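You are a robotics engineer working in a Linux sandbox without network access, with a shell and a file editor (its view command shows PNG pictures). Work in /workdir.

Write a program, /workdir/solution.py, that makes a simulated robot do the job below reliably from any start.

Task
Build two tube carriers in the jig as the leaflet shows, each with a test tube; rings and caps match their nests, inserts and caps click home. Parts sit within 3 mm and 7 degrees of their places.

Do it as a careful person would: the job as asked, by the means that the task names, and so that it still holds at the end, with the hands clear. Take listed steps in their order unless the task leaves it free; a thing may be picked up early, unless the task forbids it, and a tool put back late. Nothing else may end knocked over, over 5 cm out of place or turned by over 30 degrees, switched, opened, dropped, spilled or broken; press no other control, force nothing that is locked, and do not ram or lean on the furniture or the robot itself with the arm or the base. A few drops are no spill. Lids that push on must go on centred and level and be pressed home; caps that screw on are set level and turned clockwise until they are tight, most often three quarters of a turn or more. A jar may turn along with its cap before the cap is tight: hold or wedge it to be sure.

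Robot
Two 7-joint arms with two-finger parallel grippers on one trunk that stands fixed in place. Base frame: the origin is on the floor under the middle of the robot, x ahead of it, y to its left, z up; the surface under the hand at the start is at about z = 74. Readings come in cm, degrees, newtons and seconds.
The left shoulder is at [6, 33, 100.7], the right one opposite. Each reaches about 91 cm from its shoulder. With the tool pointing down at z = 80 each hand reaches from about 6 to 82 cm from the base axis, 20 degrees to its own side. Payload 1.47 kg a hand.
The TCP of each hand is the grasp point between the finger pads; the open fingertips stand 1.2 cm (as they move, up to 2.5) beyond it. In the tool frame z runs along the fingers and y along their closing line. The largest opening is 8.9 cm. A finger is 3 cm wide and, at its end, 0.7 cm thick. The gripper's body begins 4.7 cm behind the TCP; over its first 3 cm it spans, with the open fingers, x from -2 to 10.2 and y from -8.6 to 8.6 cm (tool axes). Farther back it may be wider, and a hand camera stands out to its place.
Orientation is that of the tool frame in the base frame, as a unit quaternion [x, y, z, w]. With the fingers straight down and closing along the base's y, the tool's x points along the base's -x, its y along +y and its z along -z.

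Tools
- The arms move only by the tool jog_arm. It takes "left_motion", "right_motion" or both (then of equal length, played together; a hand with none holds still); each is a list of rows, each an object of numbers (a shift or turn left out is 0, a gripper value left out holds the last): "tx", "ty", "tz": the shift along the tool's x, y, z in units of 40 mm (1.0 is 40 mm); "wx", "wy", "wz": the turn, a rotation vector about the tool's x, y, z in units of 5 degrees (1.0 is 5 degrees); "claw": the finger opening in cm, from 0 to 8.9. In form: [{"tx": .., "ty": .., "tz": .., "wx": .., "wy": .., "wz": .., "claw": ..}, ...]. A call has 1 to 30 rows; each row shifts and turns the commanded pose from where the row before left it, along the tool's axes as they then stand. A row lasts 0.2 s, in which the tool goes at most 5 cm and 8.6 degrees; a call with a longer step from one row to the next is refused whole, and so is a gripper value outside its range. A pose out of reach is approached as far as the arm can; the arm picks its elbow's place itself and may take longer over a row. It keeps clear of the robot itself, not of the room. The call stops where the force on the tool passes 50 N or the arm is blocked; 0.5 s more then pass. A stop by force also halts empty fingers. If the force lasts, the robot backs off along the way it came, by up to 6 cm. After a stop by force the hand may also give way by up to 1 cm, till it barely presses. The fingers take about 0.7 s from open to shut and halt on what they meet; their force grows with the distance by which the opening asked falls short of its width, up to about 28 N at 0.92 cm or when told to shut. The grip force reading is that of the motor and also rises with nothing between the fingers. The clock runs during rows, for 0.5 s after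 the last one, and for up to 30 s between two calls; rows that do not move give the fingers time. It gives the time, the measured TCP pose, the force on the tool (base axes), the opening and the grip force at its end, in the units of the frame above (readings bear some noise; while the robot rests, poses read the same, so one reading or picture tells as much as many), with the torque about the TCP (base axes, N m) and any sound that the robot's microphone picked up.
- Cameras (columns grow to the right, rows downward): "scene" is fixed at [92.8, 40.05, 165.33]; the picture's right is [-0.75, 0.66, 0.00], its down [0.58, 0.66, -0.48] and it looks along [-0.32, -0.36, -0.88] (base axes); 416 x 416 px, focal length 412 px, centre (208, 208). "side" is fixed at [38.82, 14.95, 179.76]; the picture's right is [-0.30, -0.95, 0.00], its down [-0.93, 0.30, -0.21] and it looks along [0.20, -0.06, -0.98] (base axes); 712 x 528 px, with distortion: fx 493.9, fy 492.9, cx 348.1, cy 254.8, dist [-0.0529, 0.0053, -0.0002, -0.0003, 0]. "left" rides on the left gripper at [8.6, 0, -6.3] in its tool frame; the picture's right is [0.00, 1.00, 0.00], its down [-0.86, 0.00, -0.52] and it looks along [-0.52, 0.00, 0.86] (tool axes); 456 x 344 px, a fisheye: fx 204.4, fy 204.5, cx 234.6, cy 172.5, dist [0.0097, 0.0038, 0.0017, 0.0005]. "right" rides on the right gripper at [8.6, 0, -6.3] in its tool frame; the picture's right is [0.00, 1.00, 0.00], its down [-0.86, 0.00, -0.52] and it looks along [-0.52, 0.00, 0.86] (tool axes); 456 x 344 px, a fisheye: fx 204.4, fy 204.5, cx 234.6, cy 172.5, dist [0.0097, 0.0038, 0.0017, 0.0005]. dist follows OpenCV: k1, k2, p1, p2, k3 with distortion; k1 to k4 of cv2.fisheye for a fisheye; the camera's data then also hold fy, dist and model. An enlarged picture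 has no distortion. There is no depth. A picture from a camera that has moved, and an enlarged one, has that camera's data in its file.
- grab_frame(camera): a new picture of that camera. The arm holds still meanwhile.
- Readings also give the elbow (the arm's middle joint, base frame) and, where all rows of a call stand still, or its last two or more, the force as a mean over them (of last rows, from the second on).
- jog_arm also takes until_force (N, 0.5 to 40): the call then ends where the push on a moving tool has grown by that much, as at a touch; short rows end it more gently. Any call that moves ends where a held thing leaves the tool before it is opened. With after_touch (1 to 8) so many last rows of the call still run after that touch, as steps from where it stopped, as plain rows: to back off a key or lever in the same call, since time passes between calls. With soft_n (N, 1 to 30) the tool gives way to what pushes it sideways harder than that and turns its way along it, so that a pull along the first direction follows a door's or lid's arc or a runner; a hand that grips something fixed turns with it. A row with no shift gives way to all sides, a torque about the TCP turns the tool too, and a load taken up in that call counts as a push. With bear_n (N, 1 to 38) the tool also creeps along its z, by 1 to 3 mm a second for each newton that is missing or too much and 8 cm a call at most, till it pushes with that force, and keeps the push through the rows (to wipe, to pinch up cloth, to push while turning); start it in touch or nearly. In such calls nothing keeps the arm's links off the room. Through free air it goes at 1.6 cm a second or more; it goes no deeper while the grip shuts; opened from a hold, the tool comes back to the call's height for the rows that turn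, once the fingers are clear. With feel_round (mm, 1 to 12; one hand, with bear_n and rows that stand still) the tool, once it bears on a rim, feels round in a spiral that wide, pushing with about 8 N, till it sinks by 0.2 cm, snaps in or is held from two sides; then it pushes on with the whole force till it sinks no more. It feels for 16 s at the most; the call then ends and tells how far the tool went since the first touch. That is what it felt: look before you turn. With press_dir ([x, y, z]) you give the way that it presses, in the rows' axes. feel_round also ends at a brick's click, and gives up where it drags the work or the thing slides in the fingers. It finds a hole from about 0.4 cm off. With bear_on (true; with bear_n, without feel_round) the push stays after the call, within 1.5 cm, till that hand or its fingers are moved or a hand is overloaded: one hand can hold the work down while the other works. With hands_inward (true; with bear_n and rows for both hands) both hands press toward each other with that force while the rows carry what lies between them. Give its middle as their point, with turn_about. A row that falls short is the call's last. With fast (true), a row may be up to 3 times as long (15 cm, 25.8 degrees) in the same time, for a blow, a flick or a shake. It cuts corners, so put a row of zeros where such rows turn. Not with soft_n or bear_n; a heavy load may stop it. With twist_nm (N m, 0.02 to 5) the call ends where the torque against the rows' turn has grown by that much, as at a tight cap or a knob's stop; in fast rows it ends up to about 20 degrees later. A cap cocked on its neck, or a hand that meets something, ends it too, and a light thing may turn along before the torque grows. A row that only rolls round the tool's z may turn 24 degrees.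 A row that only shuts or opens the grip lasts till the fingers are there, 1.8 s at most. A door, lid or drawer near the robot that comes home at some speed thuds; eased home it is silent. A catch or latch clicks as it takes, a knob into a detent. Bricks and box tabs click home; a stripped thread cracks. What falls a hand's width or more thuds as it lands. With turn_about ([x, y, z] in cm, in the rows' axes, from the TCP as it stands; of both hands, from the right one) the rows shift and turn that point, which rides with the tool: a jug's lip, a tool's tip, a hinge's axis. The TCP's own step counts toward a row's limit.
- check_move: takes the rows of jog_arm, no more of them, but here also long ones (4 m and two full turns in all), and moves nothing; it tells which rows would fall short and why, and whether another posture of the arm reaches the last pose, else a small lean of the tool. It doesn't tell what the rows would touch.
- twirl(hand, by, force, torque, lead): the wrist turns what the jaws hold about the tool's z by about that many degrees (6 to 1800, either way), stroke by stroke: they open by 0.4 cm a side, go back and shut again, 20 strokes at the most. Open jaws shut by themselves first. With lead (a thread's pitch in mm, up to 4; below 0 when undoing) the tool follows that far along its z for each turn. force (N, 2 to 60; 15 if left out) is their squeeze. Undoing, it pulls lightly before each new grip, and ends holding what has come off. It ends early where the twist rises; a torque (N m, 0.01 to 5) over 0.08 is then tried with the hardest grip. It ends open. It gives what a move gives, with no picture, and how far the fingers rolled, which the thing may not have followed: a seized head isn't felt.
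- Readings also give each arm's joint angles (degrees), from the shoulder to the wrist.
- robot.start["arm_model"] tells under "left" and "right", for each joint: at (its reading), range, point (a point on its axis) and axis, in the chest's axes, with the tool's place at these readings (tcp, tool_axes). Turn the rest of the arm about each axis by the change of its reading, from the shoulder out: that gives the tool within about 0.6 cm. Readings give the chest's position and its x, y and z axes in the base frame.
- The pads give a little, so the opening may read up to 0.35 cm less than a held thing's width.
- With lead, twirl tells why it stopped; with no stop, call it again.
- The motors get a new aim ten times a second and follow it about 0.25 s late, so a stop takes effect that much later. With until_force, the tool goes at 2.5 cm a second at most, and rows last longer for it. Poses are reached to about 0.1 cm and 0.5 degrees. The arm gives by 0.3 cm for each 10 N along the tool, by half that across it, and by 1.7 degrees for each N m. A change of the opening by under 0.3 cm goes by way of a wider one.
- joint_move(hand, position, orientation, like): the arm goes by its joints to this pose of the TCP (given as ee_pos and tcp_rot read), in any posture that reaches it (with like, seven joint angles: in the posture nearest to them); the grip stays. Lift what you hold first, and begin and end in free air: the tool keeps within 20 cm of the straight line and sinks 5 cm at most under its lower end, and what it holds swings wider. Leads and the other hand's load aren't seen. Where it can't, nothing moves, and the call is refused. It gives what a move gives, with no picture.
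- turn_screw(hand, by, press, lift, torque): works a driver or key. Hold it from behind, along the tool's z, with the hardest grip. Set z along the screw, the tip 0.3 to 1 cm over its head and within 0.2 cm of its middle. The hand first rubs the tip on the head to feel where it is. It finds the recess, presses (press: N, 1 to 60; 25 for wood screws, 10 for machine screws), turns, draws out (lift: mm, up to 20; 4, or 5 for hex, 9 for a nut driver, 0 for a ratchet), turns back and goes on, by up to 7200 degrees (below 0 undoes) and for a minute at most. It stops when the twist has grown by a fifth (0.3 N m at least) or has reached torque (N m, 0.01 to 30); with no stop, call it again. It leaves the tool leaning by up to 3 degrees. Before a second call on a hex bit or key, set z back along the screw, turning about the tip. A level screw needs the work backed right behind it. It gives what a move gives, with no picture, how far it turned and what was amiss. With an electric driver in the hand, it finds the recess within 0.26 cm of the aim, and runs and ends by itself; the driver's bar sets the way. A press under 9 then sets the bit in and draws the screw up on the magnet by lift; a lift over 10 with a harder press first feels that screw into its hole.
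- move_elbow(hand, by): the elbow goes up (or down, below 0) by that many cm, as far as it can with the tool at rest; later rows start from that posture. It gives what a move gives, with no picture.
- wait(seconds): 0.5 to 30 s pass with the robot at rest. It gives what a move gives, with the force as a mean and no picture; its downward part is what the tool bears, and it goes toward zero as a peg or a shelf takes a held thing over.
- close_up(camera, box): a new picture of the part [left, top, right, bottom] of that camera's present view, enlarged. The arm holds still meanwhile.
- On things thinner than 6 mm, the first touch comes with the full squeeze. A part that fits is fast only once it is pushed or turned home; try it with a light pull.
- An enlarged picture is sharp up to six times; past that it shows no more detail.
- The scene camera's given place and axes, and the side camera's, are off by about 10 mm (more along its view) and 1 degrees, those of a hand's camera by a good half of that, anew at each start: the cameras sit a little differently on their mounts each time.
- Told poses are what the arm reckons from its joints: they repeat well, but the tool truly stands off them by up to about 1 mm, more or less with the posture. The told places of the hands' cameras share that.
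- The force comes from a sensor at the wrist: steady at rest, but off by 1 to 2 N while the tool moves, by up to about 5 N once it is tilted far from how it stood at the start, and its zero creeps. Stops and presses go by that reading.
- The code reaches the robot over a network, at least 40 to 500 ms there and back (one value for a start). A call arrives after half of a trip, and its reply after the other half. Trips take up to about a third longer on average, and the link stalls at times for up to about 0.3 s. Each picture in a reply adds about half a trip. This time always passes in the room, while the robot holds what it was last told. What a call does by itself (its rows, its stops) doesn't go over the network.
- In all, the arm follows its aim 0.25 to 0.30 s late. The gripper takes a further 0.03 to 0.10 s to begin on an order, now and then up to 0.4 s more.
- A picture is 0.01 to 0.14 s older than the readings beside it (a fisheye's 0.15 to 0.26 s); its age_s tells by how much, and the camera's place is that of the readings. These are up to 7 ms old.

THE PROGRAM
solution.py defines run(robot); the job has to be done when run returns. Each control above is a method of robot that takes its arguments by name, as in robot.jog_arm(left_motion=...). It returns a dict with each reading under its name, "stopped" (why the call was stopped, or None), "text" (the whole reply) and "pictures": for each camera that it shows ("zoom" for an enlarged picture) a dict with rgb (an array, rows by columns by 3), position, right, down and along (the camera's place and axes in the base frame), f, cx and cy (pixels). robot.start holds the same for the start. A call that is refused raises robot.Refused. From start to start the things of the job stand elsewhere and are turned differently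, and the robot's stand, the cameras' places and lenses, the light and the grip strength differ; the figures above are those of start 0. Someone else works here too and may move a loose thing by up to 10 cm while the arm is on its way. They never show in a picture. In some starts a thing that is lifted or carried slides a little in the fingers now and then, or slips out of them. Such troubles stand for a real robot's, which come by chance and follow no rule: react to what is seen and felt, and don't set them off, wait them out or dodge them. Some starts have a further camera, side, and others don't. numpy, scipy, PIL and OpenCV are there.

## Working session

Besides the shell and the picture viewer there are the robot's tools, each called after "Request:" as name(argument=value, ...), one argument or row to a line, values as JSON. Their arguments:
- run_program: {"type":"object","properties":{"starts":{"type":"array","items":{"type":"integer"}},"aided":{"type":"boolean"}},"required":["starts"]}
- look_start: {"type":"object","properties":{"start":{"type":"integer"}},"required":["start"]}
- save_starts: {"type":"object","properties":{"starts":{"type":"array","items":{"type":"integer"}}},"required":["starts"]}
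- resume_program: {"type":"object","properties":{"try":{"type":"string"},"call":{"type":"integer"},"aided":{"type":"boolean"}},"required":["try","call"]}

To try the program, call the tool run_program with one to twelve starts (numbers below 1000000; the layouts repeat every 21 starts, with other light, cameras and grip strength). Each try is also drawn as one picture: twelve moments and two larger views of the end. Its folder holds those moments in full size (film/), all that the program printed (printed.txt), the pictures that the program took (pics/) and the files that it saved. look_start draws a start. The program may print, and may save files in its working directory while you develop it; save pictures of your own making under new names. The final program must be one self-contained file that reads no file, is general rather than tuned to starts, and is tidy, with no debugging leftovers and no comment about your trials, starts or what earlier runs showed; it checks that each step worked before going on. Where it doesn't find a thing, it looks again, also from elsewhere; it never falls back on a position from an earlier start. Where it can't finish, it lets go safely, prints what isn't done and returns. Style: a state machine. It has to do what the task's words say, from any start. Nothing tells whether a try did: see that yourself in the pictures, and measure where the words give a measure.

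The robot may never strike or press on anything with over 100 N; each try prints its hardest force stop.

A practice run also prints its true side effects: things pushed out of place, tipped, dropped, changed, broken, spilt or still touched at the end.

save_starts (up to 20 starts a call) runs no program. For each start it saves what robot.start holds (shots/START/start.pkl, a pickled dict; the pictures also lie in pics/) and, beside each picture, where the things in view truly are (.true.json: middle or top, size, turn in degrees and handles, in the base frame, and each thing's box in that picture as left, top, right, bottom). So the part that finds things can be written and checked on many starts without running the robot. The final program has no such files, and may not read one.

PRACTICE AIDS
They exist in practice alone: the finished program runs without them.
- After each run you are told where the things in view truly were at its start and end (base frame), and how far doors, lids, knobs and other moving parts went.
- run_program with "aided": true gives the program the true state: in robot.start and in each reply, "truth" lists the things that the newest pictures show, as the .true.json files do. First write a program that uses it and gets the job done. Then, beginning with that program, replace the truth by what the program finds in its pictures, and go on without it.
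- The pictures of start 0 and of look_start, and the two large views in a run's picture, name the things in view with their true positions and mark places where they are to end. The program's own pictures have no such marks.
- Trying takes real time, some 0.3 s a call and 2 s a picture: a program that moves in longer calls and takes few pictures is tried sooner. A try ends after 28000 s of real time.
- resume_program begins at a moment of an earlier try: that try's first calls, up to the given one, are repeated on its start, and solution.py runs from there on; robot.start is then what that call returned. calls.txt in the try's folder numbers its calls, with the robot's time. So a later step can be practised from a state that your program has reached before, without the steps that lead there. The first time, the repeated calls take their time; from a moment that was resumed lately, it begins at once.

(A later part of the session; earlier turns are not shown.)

Request:
run_program(
  starts=[1008,1009,1011,1012,1013,1015,1016,1017,1018,1021,1024,1027],
)

```text
start 1008: the program ran to its end; ended at 498 s after 220 calls; force stops 0; side effects: none; picture: runs/025_start1008/film.png
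truly, at the start (base frame, cm): carrier jig middle [67.5, 2.0, 75.0], turned -90.0 degrees; carrier foot middle [62.3, 32.7, 75.3], turned -180.0 degrees; ballast ring middle [89.6, 29.2, 74.4], turned -130.0 degrees; carrier body middle [76.3, -1.3, 75.8], turned -107.0 degrees; marker ring middle [47.2, -22.2, 74.5], turned 130.0 degrees; empty test tube middle [67.2, -15.4, 78.2], turned 46.0 degrees; carrier foot middle [73.9, 25.1, 75.3], turned 32.0 degrees; ballast ring middle [78.1, 37.9, 74.4], turned 129.0 degrees; carrier body middle [50.2, 6.9, 75.8], turned -87.0 degrees; marker ring middle [47.4, 14.4, 74.5], turned 24.0 degrees; empty test tube middle [77.8, -26.0, 77.8], turned -105.0 degrees; carrier insert middle [65.2, -37.0, 75.8], turned -108.0 degrees; test tube cap middle [62.8, -21.1, 75.2], turned 91.0 degrees; carrier insert middle [56.8, -27.1, 75.8], turned -130.0 degrees; test tube cap middle [72.7, -8.7, 74.8], turned 156.0 degrees; ring and tube tray middle [67.5, -20.5, 75.4], turned -90.0 degrees
truly, at the end (base frame, cm): carrier jig middle [67.5, 2.0, 75.0], turned -90.0 degrees; carrier foot middle [67.8, 6.0, 76.5], turned -113.0 degrees; ballast ring middle [67.8, -2.1, 77.0], turned -169.0 degrees; carrier body middle [67.8, -2.1, 78.4], turned -121.0 degrees; marker ring middle [67.8, 6.0, 77.1], turned 160.0 degrees; empty test tube middle [67.8, -2.0, 81.5], turned 56.0 degrees; carrier foot middle [67.7, -2.0, 76.5], turned -2.0 degrees; ballast ring middle [67.8, 6.0, 77.0], turned 71.0 degrees; carrier body middle [67.8, 6.0, 78.4], turned -79.0 degrees; marker ring middle [67.8, -2.1, 77.1], turned 0.0 degrees; empty test tube middle [67.7, 6.0, 81.5], turned -79.0 degrees; carrier insert middle [67.7, -2.0, 79.2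], turned -80.0 degrees; test tube cap middle [67.7, 6.0, 85.0], turned 111.0 degrees; carrier insert middle [67.8, 6.0, 79.2], turned -105.0 degrees; test tube cap middle [67.8, -2.0, 85.0], turned 22.0 degrees; carrier parts tray middle [67.5, 24.5, 74.5], turned -90.0 degrees
Both carriers are built.

start 1009: the program ran to its end; ended at 617 s after 278 calls; force stops 0; side effects: none; picture: runs/025_start1009/film.png
truly, at the start (base frame, cm): carrier jig middle [50.2, 11.4, 75.0], turned 2.0 degrees; carrier foot middle [59.6, 28.6, 75.3], turned -156.0 degrees; ballast ring middle [43.0, 2.7, 74.4], turned -160.0 degrees; carrier body middle [69.9, 54.7, 75.8], turned 69.0 degrees; marker ring middle [64.2, -21.8, 74.9], turned 11.0 degrees; empty test tube middle [65.7, -2.9, 77.8], turned 176.0 degrees; carrier foot middle [68.3, 32.9, 75.3], turned 165.0 degrees; ballast ring middle [87.0, 38.5, 74.4], turned 143.0 degrees; carrier body middle [66.1, 47.7, 75.8], turned -19.0 degrees; marker ring middle [71.0, -36.4, 74.5], turned 35.0 degrees; empty test tube middle [72.3, 0.7, 77.8], turned 8.0 degrees; carrier insert middle [57.0, -18.5, 76.2], turned -171.0 degrees; test tube cap middle [43.8, -2.9, 74.8], turned 18.0 degrees; carrier insert middle [81.0, -23.2, 75.8], turned -164.0 degrees; test tube cap middle [51.7, -31.5, 74.8], turned 169.0 degrees; ring and tube tray middle [62.5, -15.5, 75.4], turned -90.0 degrees
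truly, at the end (base frame, cm): carrier jig middle [50.2, 11.4, 75.0], turned 2.0 degrees; carrier foot middle [54.2, 11.8, 76.5], turned -174.0 degrees; ballast ring middle [54.2, 11.8, 77.0], turned -179.0 degrees; carrier body middle [46.1, 11.5, 78.4], turned 17.0 degrees; marker ring middle [46.2, 11.5, 77.1], turned 56.0 degrees; empty test tube middle [46.3, 11.6, 81.5], turned 175.0 degrees; carrier foot middle [46.2, 11.5, 76.5], turned 134.0 degrees; ballast ring middle [46.2, 11.6, 77.0], turned 107.0 degrees; carrier body middle [54.2, 11.8, 78.4], turned -55.0 degrees; marker ring middle [54.2, 11.8, 77.1], turned 81.0 degrees; empty test tube middle [54.2, 11.9, 81.5], turned 12.0 degrees; carrier insert middle [46.2, 11.5, 79.2], turned -92.0 degrees; test tube cap middle [46.6, 11.7, 85.0], turned 38.0 degrees; carrier insert middle [54.2, 11.8, 79.2], turned -129.0 degrees; test tube cap middle [54.2, 11.9, 85.0], turned -154.0 degrees; carrier parts tray middle [62.5, 29.5, 74.5], turned -90.0 degrees
Both carriers are built.

start 1011: the program ran to its end; ended at 643 s after 243 calls; force stops 0; side effects: none; picture: runs/025_start1011/film.png
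truly, at the start (base frame, cm): carrier jig middle [57.5, 2.0, 75.0], turned -90.0 degrees; carrier foot middle [63.9, 24.2, 75.3], turned -151.0 degrees; ballast ring middle [65.3, 50.6, 74.4], turned -63.0 degrees; carrier body middle [44.1, 29.5, 75.8], turned -48.0 degrees; marker ring middle [47.0, -6.7, 74.5], turned -20.0 degrees; empty test tube middle [44.1, 6.0, 77.8], turned -25.0 degrees; carrier foot middle [50.9, 23.3, 75.3], turned 91.0 degrees; ballast ring middle [72.7, 29.0, 74.4], turned 35.0 degrees; carrier body middle [67.1, 9.2, 75.8], turned 15.0 degrees; marker ring middle [37.5, 11.9, 74.5], turned -151.0 degrees; empty test tube middle [65.0, -9.4, 77.8], turned -126.0 degrees; carrier insert middle [59.7, -25.2, 76.2], turned -166.0 degrees; test tube cap middle [42.1, 0.3, 74.8], turned -152.0 degrees; carrier insert middle [68.6, -22.5, 75.8], turned 172.0 degrees; test tube cap middle [46.4, -24.3, 74.8], turned 36.0 degrees; carrier parts tray middle [57.5, 24.5, 74.5], turned -90.0 degrees
truly, at the end (base frame, cm): carrier jig middle [57.5, 2.0, 75.0], turned -90.0 degrees; carrier foot middle [57.7, -2.0, 76.5], turned 174.0 degrees; ballast ring middle [57.7, -2.0, 77.0], turned -113.0 degrees; carrier body middle [57.8, 6.0, 78.4], turned -71.0 degrees; marker ring middle [57.8, 6.0, 77.1], turned 7.0 degrees; empty test tube middle [57.7, -2.0, 81.5], turned -40.0 degrees; carrier foot middle [57.7, 6.0, 76.5], turned 66.0 degrees; ballast ring middle [57.8, 6.0, 77.0], turned 19.0 degrees; carrier body middle [57.7, -2.0, 78.4], turned 32.0 degrees; marker ring middle [57.7, -2.0, 77.1], turned 166.0 degrees; empty test tube middle [57.7, 6.1, 81.5], turned -113.0 degrees; carrier insert middle [57.7, -2.0, 79.2], turned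 -94.0 degrees; test tube cap middle [57.7, 6.1, 85.0], turned -140.0 degrees; carrier insert middle [57.7, 6.0, 79.2], turned -142.0 degrees; test tube cap middle [57.7, -2.0, 85.0], turned 63.0 degrees; carrier parts tray middle [57.5, 24.5, 74.5], turned -90.0 degrees
Both carriers are built.

start 1012: the program ran to its end; ended at 625 s after 222 calls; force stops 0; side effects: none; picture: runs/025_start1012/film.png
truly, at the start (base frame, cm): carrier jig middle [57.5, -3.0, 75.0], turned -90.0 degrees; carrier foot middle [37.8, 5.9, 74.9], turned -4.0 degrees; ballast ring middle [54.0, 12.5, 74.8], turned -127.0 degrees; carrier body middle [60.4, 13.5, 76.2], turned 24.0 degrees; marker ring middle [56.7, -43.6, 74.5], turned -17.0 degrees; empty test tube middle [48.9, -30.1, 78.2], turned 10.0 degrees; carrier foot middle [52.4, 19.9, 75.3], turned -164.0 degrees; ballast ring middle [38.5, -2.9, 74.4], turned 177.0 degrees; carrier body middle [49.8, 36.6, 75.8], turned 173.0 degrees; marker ring middle [65.5, -2.8, 74.5], turned -90.0 degrees; empty test tube middle [66.1, -7.2, 77.8], turned 170.0 degrees; carrier insert middle [50.6, -37.0, 75.8], turned 143.0 degrees; test tube cap middle [65.1, -37.4, 74.8], turned -41.0 degrees; carrier insert middle [52.7, -30.2, 76.2], turned -134.0 degrees; test tube cap middle [81.9, -30.2, 74.8], turned 172.0 degrees; ring and tube tray middle [57.5, -25.5, 75.4], turned -90.0 degrees
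truly, at the end (base frame, cm): carrier jig middle [57.5, -3.0, 75.0], turned -90.0 degrees; carrier foot middle [57.7, 1.0, 76.5], turned 5.0 degrees; ballast ring middle [57.7, 1.0, 77.0], turned -177.0 degrees; carrier body middle [57.7, -7.0, 78.4], turned -14.0 degrees; marker ring middle [57.7, 1.0, 77.1], turned 19.0 degrees; empty test tube middle [57.7, 1.1, 81.5], turned 60.0 degrees; carrier foot middle [57.7, -7.0, 76.5], turned 176.0 degrees; ballast ring middle [57.7, -7.0, 77.0], turned -171.0 degrees; carrier body middle [57.7, 1.0, 78.4], turned 136.0 degrees; marker ring middle [57.7, -7.0, 77.1], turned -29.0 degrees; empty test tube middle [57.7, -6.9, 81.5], turned 174.0 degrees; carrier insert middle [57.7, 1.0, 79.2], turned -158.0 degrees; test tube cap middle [57.7, 1.1, 85.0], turned 87.0 degrees; carrier insert middle [57.7, -7.0, 79.2], turned -71.0 degrees; test tube cap middle [57.7, -6.9, 85.0], turned -164.0 degrees; ring and tube tray middle [57.5, -25.5, 75.4], turned -90.0 degrees
Both carriers are built.

start 1013: the program ran to its end; ended at 565 s after 232 calls; force stops 0; side effects: none; picture: runs/025_start1013/film.png
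truly, at the start (base frame, cm): carrier jig middle [67.5, 2.0, 75.0], turned -90.0 degrees; carrier foot middle [76.4, 22.3, 75.3], turned 43.0 degrees; ballast ring middle [44.3, 15.6, 74.4], turned -94.0 degrees; carrier body middle [70.5, 42.7, 75.8], turned 61.0 degrees; marker ring middle [47.7, 6.0, 74.5], turned -107.0 degrees; empty test tube middle [50.2, -13.4, 77.8], turned -176.0 degrees; carrier foot middle [51.9, 38.3, 74.9], turned -120.0 degrees; ballast ring middle [54.4, 26.2, 74.4], turned 149.0 degrees; carrier body middle [48.0, -1.4, 75.8], turned 63.0 degrees; marker ring middle [64.5, -13.7, 74.9], turned -90.0 degrees; empty test tube middle [68.4, -18.4, 78.2], turned 45.0 degrees; carrier insert middle [78.4, 7.8, 75.8], turned 115.0 degrees; test tube cap middle [53.0, -28.1, 74.8], turned 46.0 degrees; carrier insert middle [75.5, -0.1, 75.8], turned -62.0 degrees; test tube cap middle [53.2, 10.5, 74.8], turned -113.0 degrees; ring and tube tray middle [67.5, -20.5, 75.4], turned -90.0 degrees
truly, at the end (base frame, cm): carrier jig middle [67.5, 2.0, 75.0], turned -90.0 degrees; carrier foot middle [67.7, -2.0, 76.5], turned 3.0 degrees; ballast ring middle [67.7, -1.9, 77.0], turned -120.0 degrees; carrier body middle [67.7, 6.0, 78.4], turned 30.0 degrees; marker ring middle [67.8, 5.9, 77.1], turned -88.0 degrees; empty test tube middle [67.9, 6.0, 81.5], turned -153.0 degrees; carrier foot middle [67.8, 6.0, 76.5], turned -151.0 degrees; ballast ring middle [67.8, 6.0, 77.0], turned 133.0 degrees; carrier body middle [67.7, -2.0, 78.4], turned 52.0 degrees; marker ring middle [67.7, -1.9, 77.1], turned -152.0 degrees; empty test tube middle [67.8, -1.9, 81.5], turned 57.0 degrees; carrier insert middle [67.8, 6.0, 79.2], turned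 111.0 degrees; test tube cap middle [67.9, 6.0, 85.0], turned 73.0 degrees; carrier insert middle [67.7, -2.0, 79.2], turned -49.0 degrees; test tube cap middle [67.8, -1.9, 85.0], turned -129.0 degrees; ring and tube tray middle [67.5, -20.5, 75.4], turned -90.0 degrees
Both carriers are built.

start 1015: the program ran to its end; ended at 564 s after 223 calls; force stops 0; side effects: none; picture: runs/025_start1015/film.png
truly, at the start (base frame, cm): carrier jig middle [57.5, -13.0, 75.0], turned -90.0 degrees; carrier foot middle [54.6, 12.7, 75.3], turned -91.0 degrees; ballast ring middle [65.7, -8.5, 74.4], turned 149.0 degrees; carrier body middle [59.3, 4.1, 76.2], turned -136.0 degrees; marker ring middle [42.0, -19.0, 74.5], turned 133.0 degrees; empty test tube middle [38.7, -33.4, 77.8], turned 4.0 degrees; carrier foot middle [41.8, 16.4, 74.9], turned -66.0 degrees; ballast ring middle [38.9, 8.9, 74.4], turned 136.0 degrees; carrier body middle [76.6, 16.0, 75.8], turned 51.0 degrees; marker ring middle [50.6, -30.0, 74.9], turned 150.0 degrees; empty test tube middle [57.4, -31.6, 78.2], turned -60.0 degrees; carrier insert middle [65.8, -43.9, 76.2], turned -170.0 degrees; test tube cap middle [65.3, -15.2, 74.8], turned 178.0 degrees; carrier insert middle [77.5, -39.1, 75.8], turned -148.0 degrees; test tube cap middle [48.8, -51.4, 74.8], turned -82.0 degrees; carrier parts tray middle [57.5, 9.5, 74.5], turned -90.0 degrees
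truly, at the end (base frame, cm): carrier jig middle [57.5, -13.0, 75.0], turned -90.0 degrees; carrier foot middle [57.8, -17.0, 76.5], turned -116.0 degrees; ballast ring middle [57.7, -17.0, 77.0], turned 153.0 degrees; carrier body middle [57.8, -9.0, 78.4], turned -167.0 degrees; marker ring middle [57.8, -8.9, 77.1], turned 137.0 degrees; empty test tube middle [57.8, -17.0, 81.5], turned 21.0 degrees; carrier foot middle [57.8, -9.0, 76.5], turned -94.0 degrees; ballast ring middle [57.8, -9.0, 77.0], turned 108.0 degrees; carrier body middle [57.7, -17.0, 78.4], turned 21.0 degrees; marker ring middle [57.7, -17.0, 77.1], turned 173.0 degrees; empty test tube middle [57.8, -8.9, 81.5], turned -39.0 degrees; carrier insert middle [57.8, -9.0, 79.2], turned -124.0 degrees; test tube cap middle [57.8, -8.9, 85.0], turned -175.0 degrees; carrier insert middle [57.8, -17.0, 79.2], turned -26.0 degrees; test tube cap middle [57.8, -17.0, 85.0], turned -52.0 degrees; ring and tube tray middle [57.5, -35.5, 75.4], turned -90.0 degrees
Both carriers are built.

start 1016: the program ran to its end; ended at 638 s after 246 calls; force stops 0; side effects: none; picture: runs/025_start1016/film.png
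truly, at the start (base frame, cm): carrier jig middle [64.5, -0.6, 75.0], turned 40.0 degrees; carrier foot middle [63.4, 21.0, 75.3], turned -65.0 degrees; ballast ring middle [48.5, 32.0, 74.4], turned -168.0 degrees; carrier body middle [88.9, 27.4, 75.8], turned 61.0 degrees; marker ring middle [81.4, -37.0, 74.5], turned 105.0 degrees; empty test tube middle [46.1, -2.5, 77.8], turned -166.0 degrees; carrier foot middle [46.8, 7.0, 74.9], turned 91.0 degrees; ballast ring middle [52.0, 42.3, 74.4], turned -155.0 degrees; carrier body middle [83.5, 39.5, 75.8], turned -12.0 degrees; marker ring middle [74.9, -33.3, 74.5], turned -124.0 degrees; empty test tube middle [48.3, -23.9, 77.8], turned -87.0 degrees; carrier insert middle [47.9, -37.1, 75.8], turned -50.0 degrees; test tube cap middle [59.7, -26.0, 75.2], turned 31.0 degrees; carrier insert middle [69.3, -11.7, 75.8], turned -107.0 degrees; test tube cap middle [44.0, -25.5, 74.8], turned 122.0 degrees; ring and tube tray middle [62.5, -25.5, 75.4], turned -90.0 degrees
truly, at the end (base frame, cm): carrier jig middle [64.5, -0.6, 75.0], turned 40.0 degrees; carrier foot middle [67.5, 2.1, 76.5], turned -79.0 degrees; ballast ring middle [61.3, -3.0, 77.0], turned 161.0 degrees; carrier body middle [67.5, 2.1, 78.4], turned 39.0 degrees; marker ring middle [61.2, -3.0, 77.1], turned 136.0 degrees; empty test tube middle [67.6, 2.2, 81.5], turned -151.0 degrees; carrier foot middle [61.3, -3.0, 76.5], turned 90.0 degrees; ballast ring middle [67.5, 2.1, 77.0], turned 168.0 degrees; carrier body middle [61.3, -3.0, 78.4], turned -50.0 degrees; marker ring middle [67.5, 2.1, 77.1], turned -94.0 degrees; empty test tube middle [61.4, -2.9, 81.5], turned -72.0 degrees; carrier insert middle [61.3, -3.0,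 79.2], turned -1.0 degrees; test tube cap middle [61.4, -2.9, 85.0], turned 52.0 degrees; carrier insert middle [67.5, 2.1, 79.2], turned -95.0 degrees; test tube cap middle [67.6, 2.2, 85.0], turned 152.0 degrees; ring and tube tray middle [62.5, -25.5, 75.4], turned -90.0 degrees
Both carriers are built.

start 1017: the program ran to its end; ended at 519 s after 224 calls; force stops 0; side effects: none; picture: runs/025_start1017/film.png
truly, at the start (base frame, cm): carrier jig middle [57.5, -13.0, 75.0], turned -90.0 degrees; carrier foot middle [44.7, 2.6, 74.9], turned -143.0 degrees; ballast ring middle [38.9, -11.9, 74.4], turned -22.0 degrees; carrier body middle [64.1, 31.5, 75.8], turned -20.0 degrees; marker ring middle [40.1, -31.5, 74.5], turned -132.0 degrees; empty test tube middle [66.7, -52.5, 77.8], turned -71.0 degrees; carrier foot middle [57.1, 34.9, 74.9], turned -31.0 degrees; ballast ring middle [65.2, -15.1, 74.4], turned -32.0 degrees; carrier body middle [39.2, -5.9, 75.8], turned -105.0 degrees; marker ring middle [61.7, -49.8, 74.5], turned -93.0 degrees; empty test tube middle [46.1, -21.6, 77.8], turned 6.0 degrees; carrier insert middle [38.0, -23.0, 75.8], turned 171.0 degrees; test tube cap middle [38.4, -41.1, 74.8], turned -67.0 degrees; carrier insert middle [46.6, -28.9, 75.8], turned -34.0 degrees; test tube cap middle [54.6, -26.8, 75.2], turned -93.0 degrees; carrier parts tray middle [57.5, 9.5, 74.5], turned -90.0 degrees
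truly, at the end (base frame, cm): carrier jig middle [57.5, -13.0, 75.0], turned -90.0 degrees; carrier foot middle [57.8, -17.0, 76.5], turned -129.0 degrees; ballast ring middle [57.7, -9.0, 77.0], turned 12.0 degrees; carrier body middle [57.8, -16.9, 78.4], turned -61.0 degrees; marker ring middle [57.8, -9.0, 77.1], turned -110.0 degrees; empty test tube middle [57.7, -16.9, 81.5], turned -60.0 degrees; carrier foot middle [57.7, -9.0, 76.5], turned -72.0 degrees; ballast ring middle [57.8, -17.0, 77.0], turned -11.0 degrees; carrier body middle [57.7, -9.0, 78.4], turned -94.0 degrees; marker ring middle [57.8, -17.0, 77.1], turned -18.0 degrees; empty test tube middle [57.7, -9.0, 81.5], turned 14.0 degrees; carrier insert middle [57.7, -9.0, 79.2], turned 177.0 degrees; test tube cap middle [57.7, -9.0, 85.0], turned -28.0 degrees; carrier insert middle [57.8, -17.0, 79.2], turned -53.0 degrees; test tube cap middle [57.7, -16.9, 85.0], turned -164.0 degrees; ring and tube tray middle [57.5, -35.5, 75.4], turned -90.0 degrees
Both carriers are built.

start 1018: the program ran to its end; ended at 530 s after 223 calls; force stops 0; side effects: none; picture: runs/025_start1018/film.png
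truly, at the start (base frame, cm): carrier jig middle [62.5, -8.0, 75.0], turned -90.0 degrees; carrier foot middle [63.8, 33.8, 74.9], turned 76.0 degrees; ballast ring middle [49.2, 15.6, 74.4], turned 22.0 degrees; carrier body middle [68.6, 21.7, 76.2], turned 119.0 degrees; marker ring middle [68.2, -44.0, 74.5], turned 65.0 degrees; empty test tube middle [71.8, -12.5, 77.8], turned -174.0 degrees; carrier foot middle [46.2, -1.6, 74.9], turned -62.0 degrees; ballast ring middle [54.7, -6.3, 74.4], turned 110.0 degrees; carrier body middle [83.6, 21.1, 75.8], turned 55.0 degrees; marker ring middle [46.0, -29.3, 74.5], turned 55.0 degrees; empty test tube middle [40.6, -24.4, 77.8], turned -157.0 degrees; carrier insert middle [72.7, -28.1, 76.2], turned -117.0 degrees; test tube cap middle [53.1, -0.4, 74.8], turned 16.0 degrees; carrier insert middle [70.0, -18.8, 75.8], turned -93.0 degrees; test tube cap middle [53.5, -13.2, 74.8], turned -119.0 degrees; ring and tube tray middle [64.5, -30.5, 75.4], turned -90.0 degrees
truly, at the end (base frame, cm): carrier jig middle [62.5, -8.0, 75.0], turned -90.0 degrees; carrier foot middle [62.7, -4.0, 76.5], turned 42.0 degrees; ballast ring middle [62.8, -4.0, 77.0], turned -9.0 degrees; carrier body middle [62.8, -3.9, 78.4], turned 87.0 degrees; marker ring middle [62.8, -3.9, 77.1], turned -179.0 degrees; empty test tube middle [62.7, -11.9, 81.5], turned -171.0 degrees; carrier foot middle [62.8, -12.0, 76.5], turned -81.0 degrees; ballast ring middle [62.8, -12.0, 77.0], turned 121.0 degrees; carrier body middle [62.8, -12.0, 78.4], turned 26.0 degrees; marker ring middle [62.8, -12.0, 77.1], turned 79.0 degrees; empty test tube middle [62.8, -3.9, 81.5], turned -143.0 degrees; carrier insert middle [62.8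, -12.0, 79.2], turned -141.0 degrees; test tube cap middle [62.8, -3.9, 85.0], turned -11.0 degrees; carrier insert middle [62.7, -4.0, 79.2], turned -98.0 degrees; test tube cap middle [62.7, -11.9, 85.0], turned -71.0 degrees; ring and tube tray middle [64.5, -30.5, 75.4], turned -90.0 degrees
Both carriers are built.

start 1021: the program ran to its end; ended at 522 s after 226 calls; force stops 0; side effects: none; picture: runs/025_start1021/film.png
truly, at the start (base frame, cm): carrier jig middle [57.5, -8.0, 75.0], turned -90.0 degrees; carrier foot middle [42.6, 21.3, 74.9], turned 61.0 degrees; ballast ring middle [56.7, 14.2, 74.8], turned -90.0 degrees; carrier body middle [36.3, 17.7, 75.8], turned 7.0 degrees; marker ring middle [51.7, -33.0, 74.9], turned -76.0 degrees; empty test tube middle [40.1, -25.9, 77.8], turned -167.0 degrees; carrier foot middle [54.3, 22.8, 75.3], turned -24.0 degrees; ballast ring middle [53.3, 28.8, 74.4], turned -7.0 degrees; carrier body middle [40.0, -1.8, 75.8], turned 59.0 degrees; marker ring middle [44.6, -25.7, 74.5], turned 171.0 degrees; empty test tube middle [56.7, -40.0, 78.2], turned 41.0 degrees; carrier insert middle [42.9, -18.9, 75.8], turned 108.0 degrees; test tube cap middle [60.0, -37.2, 75.2], turned 3.0 degrees; carrier insert middle [43.3, -41.3, 75.8], turned -175.0 degrees; test tube cap middle [48.8, -7.8, 74.8], turned -158.0 degrees; ring and tube tray middle [57.5, -30.5, 75.4], turned -90.0 degrees
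truly, at the end (base frame, cm): carrier jig middle [57.5, -8.0, 75.0], turned -90.0 degrees; carrier foot middle [57.8, -4.0, 76.5], turned 33.0 degrees; ballast ring middle [57.8, -4.0, 77.0], turned -107.0 degrees; carrier body middle [57.7, -12.0, 78.4], turned -7.0 degrees; marker ring middle [57.8, -4.0, 77.1], turned -37.0 degrees; empty test tube middle [57.8, -4.0, 81.5], turned -144.0 degrees; carrier foot middle [57.7, -12.0, 76.5], turned 28.0 degrees; ballast ring middle [57.7, -12.0, 77.0], turned 35.0 degrees; carrier body middle [57.8, -4.0, 78.4], turned 44.0 degrees; marker ring middle [57.8, -12.1, 77.1], turned -168.0 degrees; empty test tube middle [57.8, -11.9, 81.5], turned 71.0 degrees; carrier insert middle [57.7, -12.0, 79.2], turned 109.0 degrees; test tube cap middle [57.8, -4.0, 85.0], turned 27.0 degrees; carrier insert middle [57.8, -4.0, 79.2], turned -134.0 degrees; test tube cap middle [57.8, -11.9, 85.0], turned -137.0 degrees; ring and tube tray middle [57.5, -30.5, 75.4], turned -90.0 degrees
Both carriers are built.

start 1024: the program ran to its end; ended at 655 s after 255 calls; force stops 0; side effects: none; picture: runs/025_start1024/film.png
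truly, at the start (base frame, cm): carrier jig middle [54.7, -3.4, 75.0], turned 57.0 degrees; carrier foot middle [59.8, 46.5, 74.9], turned 110.0 degrees; ballast ring middle [66.6, -2.2, 74.4], turned 121.0 degrees; carrier body middle [37.7, 22.5, 75.8], turned 73.0 degrees; marker ring middle [42.4, -18.8, 74.5], turned -163.0 degrees; empty test tube middle [42.0, 4.7, 77.8], turned -149.0 degrees; carrier foot middle [45.2, 33.5, 74.9], turned 82.0 degrees; ballast ring middle [49.6, 27.3, 74.8], turned 80.0 degrees; carrier body middle [75.9, 39.0, 75.8], turned 59.0 degrees; marker ring middle [48.4, -39.9, 74.5], turned 177.0 degrees; empty test tube middle [43.9, -32.4, 77.8], turned 117.0 degrees; carrier insert middle [54.7, -40.8, 75.8], turned -143.0 degrees; test tube cap middle [62.8, -30.5, 75.2], turned -60.0 degrees; carrier insert middle [75.5, -30.1, 75.8], turned -46.0 degrees; test tube cap middle [50.4, -20.5, 75.2], turned -126.0 degrees; carrier parts tray middle [57.5, 19.5, 74.5], turned -90.0 degrees
truly, at the end (base frame, cm): carrier jig middle [54.6, -3.3, 75.0], turned 58.0 degrees; carrier foot middle [52.4, -6.7, 76.5], turned 56.0 degrees; ballast ring middle [52.4, -6.7, 77.0], turned 95.0 degrees; carrier body middle [56.6, 0.1, 78.4], turned 58.0 degrees; marker ring middle [52.3, -6.7, 77.1], turned -155.0 degrees; empty test tube middle [52.5, -6.6, 81.5], turned -167.0 degrees; carrier foot middle [56.6, 0.1, 76.5], turned 60.0 degrees; ballast ring middle [56.6, 0.1, 77.0], turned 43.0 degrees; carrier body middle [52.3, -6.7, 78.4], turned 10.0 degrees; marker ring middle [56.7, 0.1, 77.1], turned 159.0 degrees; empty test tube middle [56.6, 0.1, 81.5], turned 148.0 degrees; carrier insert middle [56.6, 0.1, 79.2],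 turned -101.0 degrees; test tube cap middle [52.5, -6.6, 85.0], turned -90.0 degrees; carrier insert middle [52.4, -6.7, 79.2], turned -18.0 degrees; test tube cap middle [56.6, 0.1, 85.0], turned -87.0 degrees; ring and tube tray middle [57.5, -25.5, 75.4], turned -90.0 degrees
Both carriers are built.

start 1027: the program ran to its end; ended at 543 s after 234 calls; force stops 0; side effects: none; picture: runs/025_start1027/film.png
truly, at the start (base frame, cm): carrier jig middle [57.5, -3.0, 75.0], turned -90.0 degrees; carrier foot middle [36.8, 26.4, 74.9], turned 128.0 degrees; ballast ring middle [48.3, 5.7, 74.4], turned 97.0 degrees; carrier body middle [36.1, 12.7, 75.8], turned -123.0 degrees; marker ring middle [37.0, -38.3, 74.5], turned 21.0 degrees; empty test tube middle [81.7, -31.4, 77.8], turned -81.0 degrees; carrier foot middle [70.0, 38.4, 74.9], turned 108.0 degrees; ballast ring middle [65.5, -4.0, 74.4], turned -149.0 degrees; carrier body middle [52.7, 22.2, 76.2], turned 132.0 degrees; marker ring middle [72.1, -38.7, 74.5], turned -116.0 degrees; empty test tube middle [65.3, -26.3, 78.2], turned 36.0 degrees; carrier insert middle [59.4, -37.2, 75.8], turned 22.0 degrees; test tube cap middle [61.6, -45.0, 74.8], turned 1.0 degrees; carrier insert middle [39.8, -16.0, 75.8], turned -163.0 degrees; test tube cap middle [66.9, 2.1, 74.8], turned 44.0 degrees; ring and tube tray middle [57.5, -25.5, 75.4], turned -90.0 degrees
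truly, at the end (base frame, cm): carrier jig middle [57.5, -3.0, 75.0], turned -90.0 degrees; carrier foot middle [57.7, -6.9, 76.5], turned 93.0 degrees; ballast ring middle [57.8, 1.1, 77.0], turned 56.0 degrees; carrier body middle [57.7, -6.9, 78.4], turned -153.0 degrees; marker ring middle [57.8, 1.1, 77.1], turned 63.0 degrees; empty test tube middle [57.8, -6.9, 81.5], turned -38.0 degrees; carrier foot middle [57.7, 1.0, 76.5], turned 74.0 degrees; ballast ring middle [57.7, -6.9, 77.0], turned -125.0 degrees; carrier body middle [57.8, 1.1, 78.4], turned 112.0 degrees; marker ring middle [57.7, -6.9, 77.1], turned -84.0 degrees; empty test tube middle [57.8, 1.0, 81.5], turned 63.0 degrees; carrier insert middle [57.7, -6.9, 79.2], turned 25.0 degrees; test tube cap middle [57.8, 1.0, 85.0], turned 49.0 degrees; carrier insert middle [57.7, 1.0, 79.2], turned -140.0 degrees; test tube cap middle [57.8, -6.9, 85.0], turned 40.0 degrees; ring and tube tray middle [57.5, -25.5, 75.4], turned -90.0 degrees
Both carriers are built.
```

```bash
cd /workdir; ls runs/025_start1009; tail -60 runs/025_start1009/calls.txt | cut -c1-220; cat runs/025_start1009/printed.txt
```

```text
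calls.txt
film
film.png
pics
printed.txt
solution.py
219 504.4 s jog_arm
220 510.1 s jog_arm
221 510.2 s close_up
222 512.5 s jog_arm
223 513.4 s jog_arm
224 515.9 s jog_arm
225 533.8 s jog_arm
226 535.5 s jog_arm
227 536.6 s jog_arm
228 537.9 s jog_arm
229 538.1 s close_up
230 539.6 s jog_arm
231 540.8 s jog_arm
232 543.3 s jog_arm
233 544.4 s jog_arm
234 545.7 s jog_arm
235 547.0 s jog_arm
236 547.1 s close_up
237 552.4 s jog_arm
238 557.1 s jog_arm
239 557.2 s close_up
240 558.5 s jog_arm
241 560.7 s jog_arm
242 562.0 s jog_arm
243 566.0 s jog_arm
244 566.1 s close_up
245 568.2 s jog_arm
246 569.1 s jog_arm
247 571.4 s jog_arm
248 574.0 s jog_arm
249 575.6 s jog_arm
250 576.7 s jog_arm
251 578.1 s jog_arm
252 578.3 s close_up
253 579.5 s jog_arm
254 582.1 s jog_arm
255 583.2 s jog_arm
256 584.9 s jog_arm
257 586.0 s jog_arm
258 587.2 s jog_arm
259 587.4 s close_up
260 588.6 s jog_arm
261 591.1 s jog_arm
262 592.2 s jog_arm
263 593.5 s jog_arm
264 594.6 s jog_arm
265 595.9 s jog_arm
266 596.1 s close_up
267 597.3 s jog_arm
268 600.0 s jog_arm
269 601.1 s jog_arm
270 602.6 s jog_arm
271 603.7 s jog_arm
272 605.0 s jog_arm
273 605.1 s close_up
274 607.7 s jog_arm
275 607.9 s close_up
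276 611.5 s jog_arm
277 611.7 s close_up
278 616.9 s jog_arm
Both carriers are built.
```

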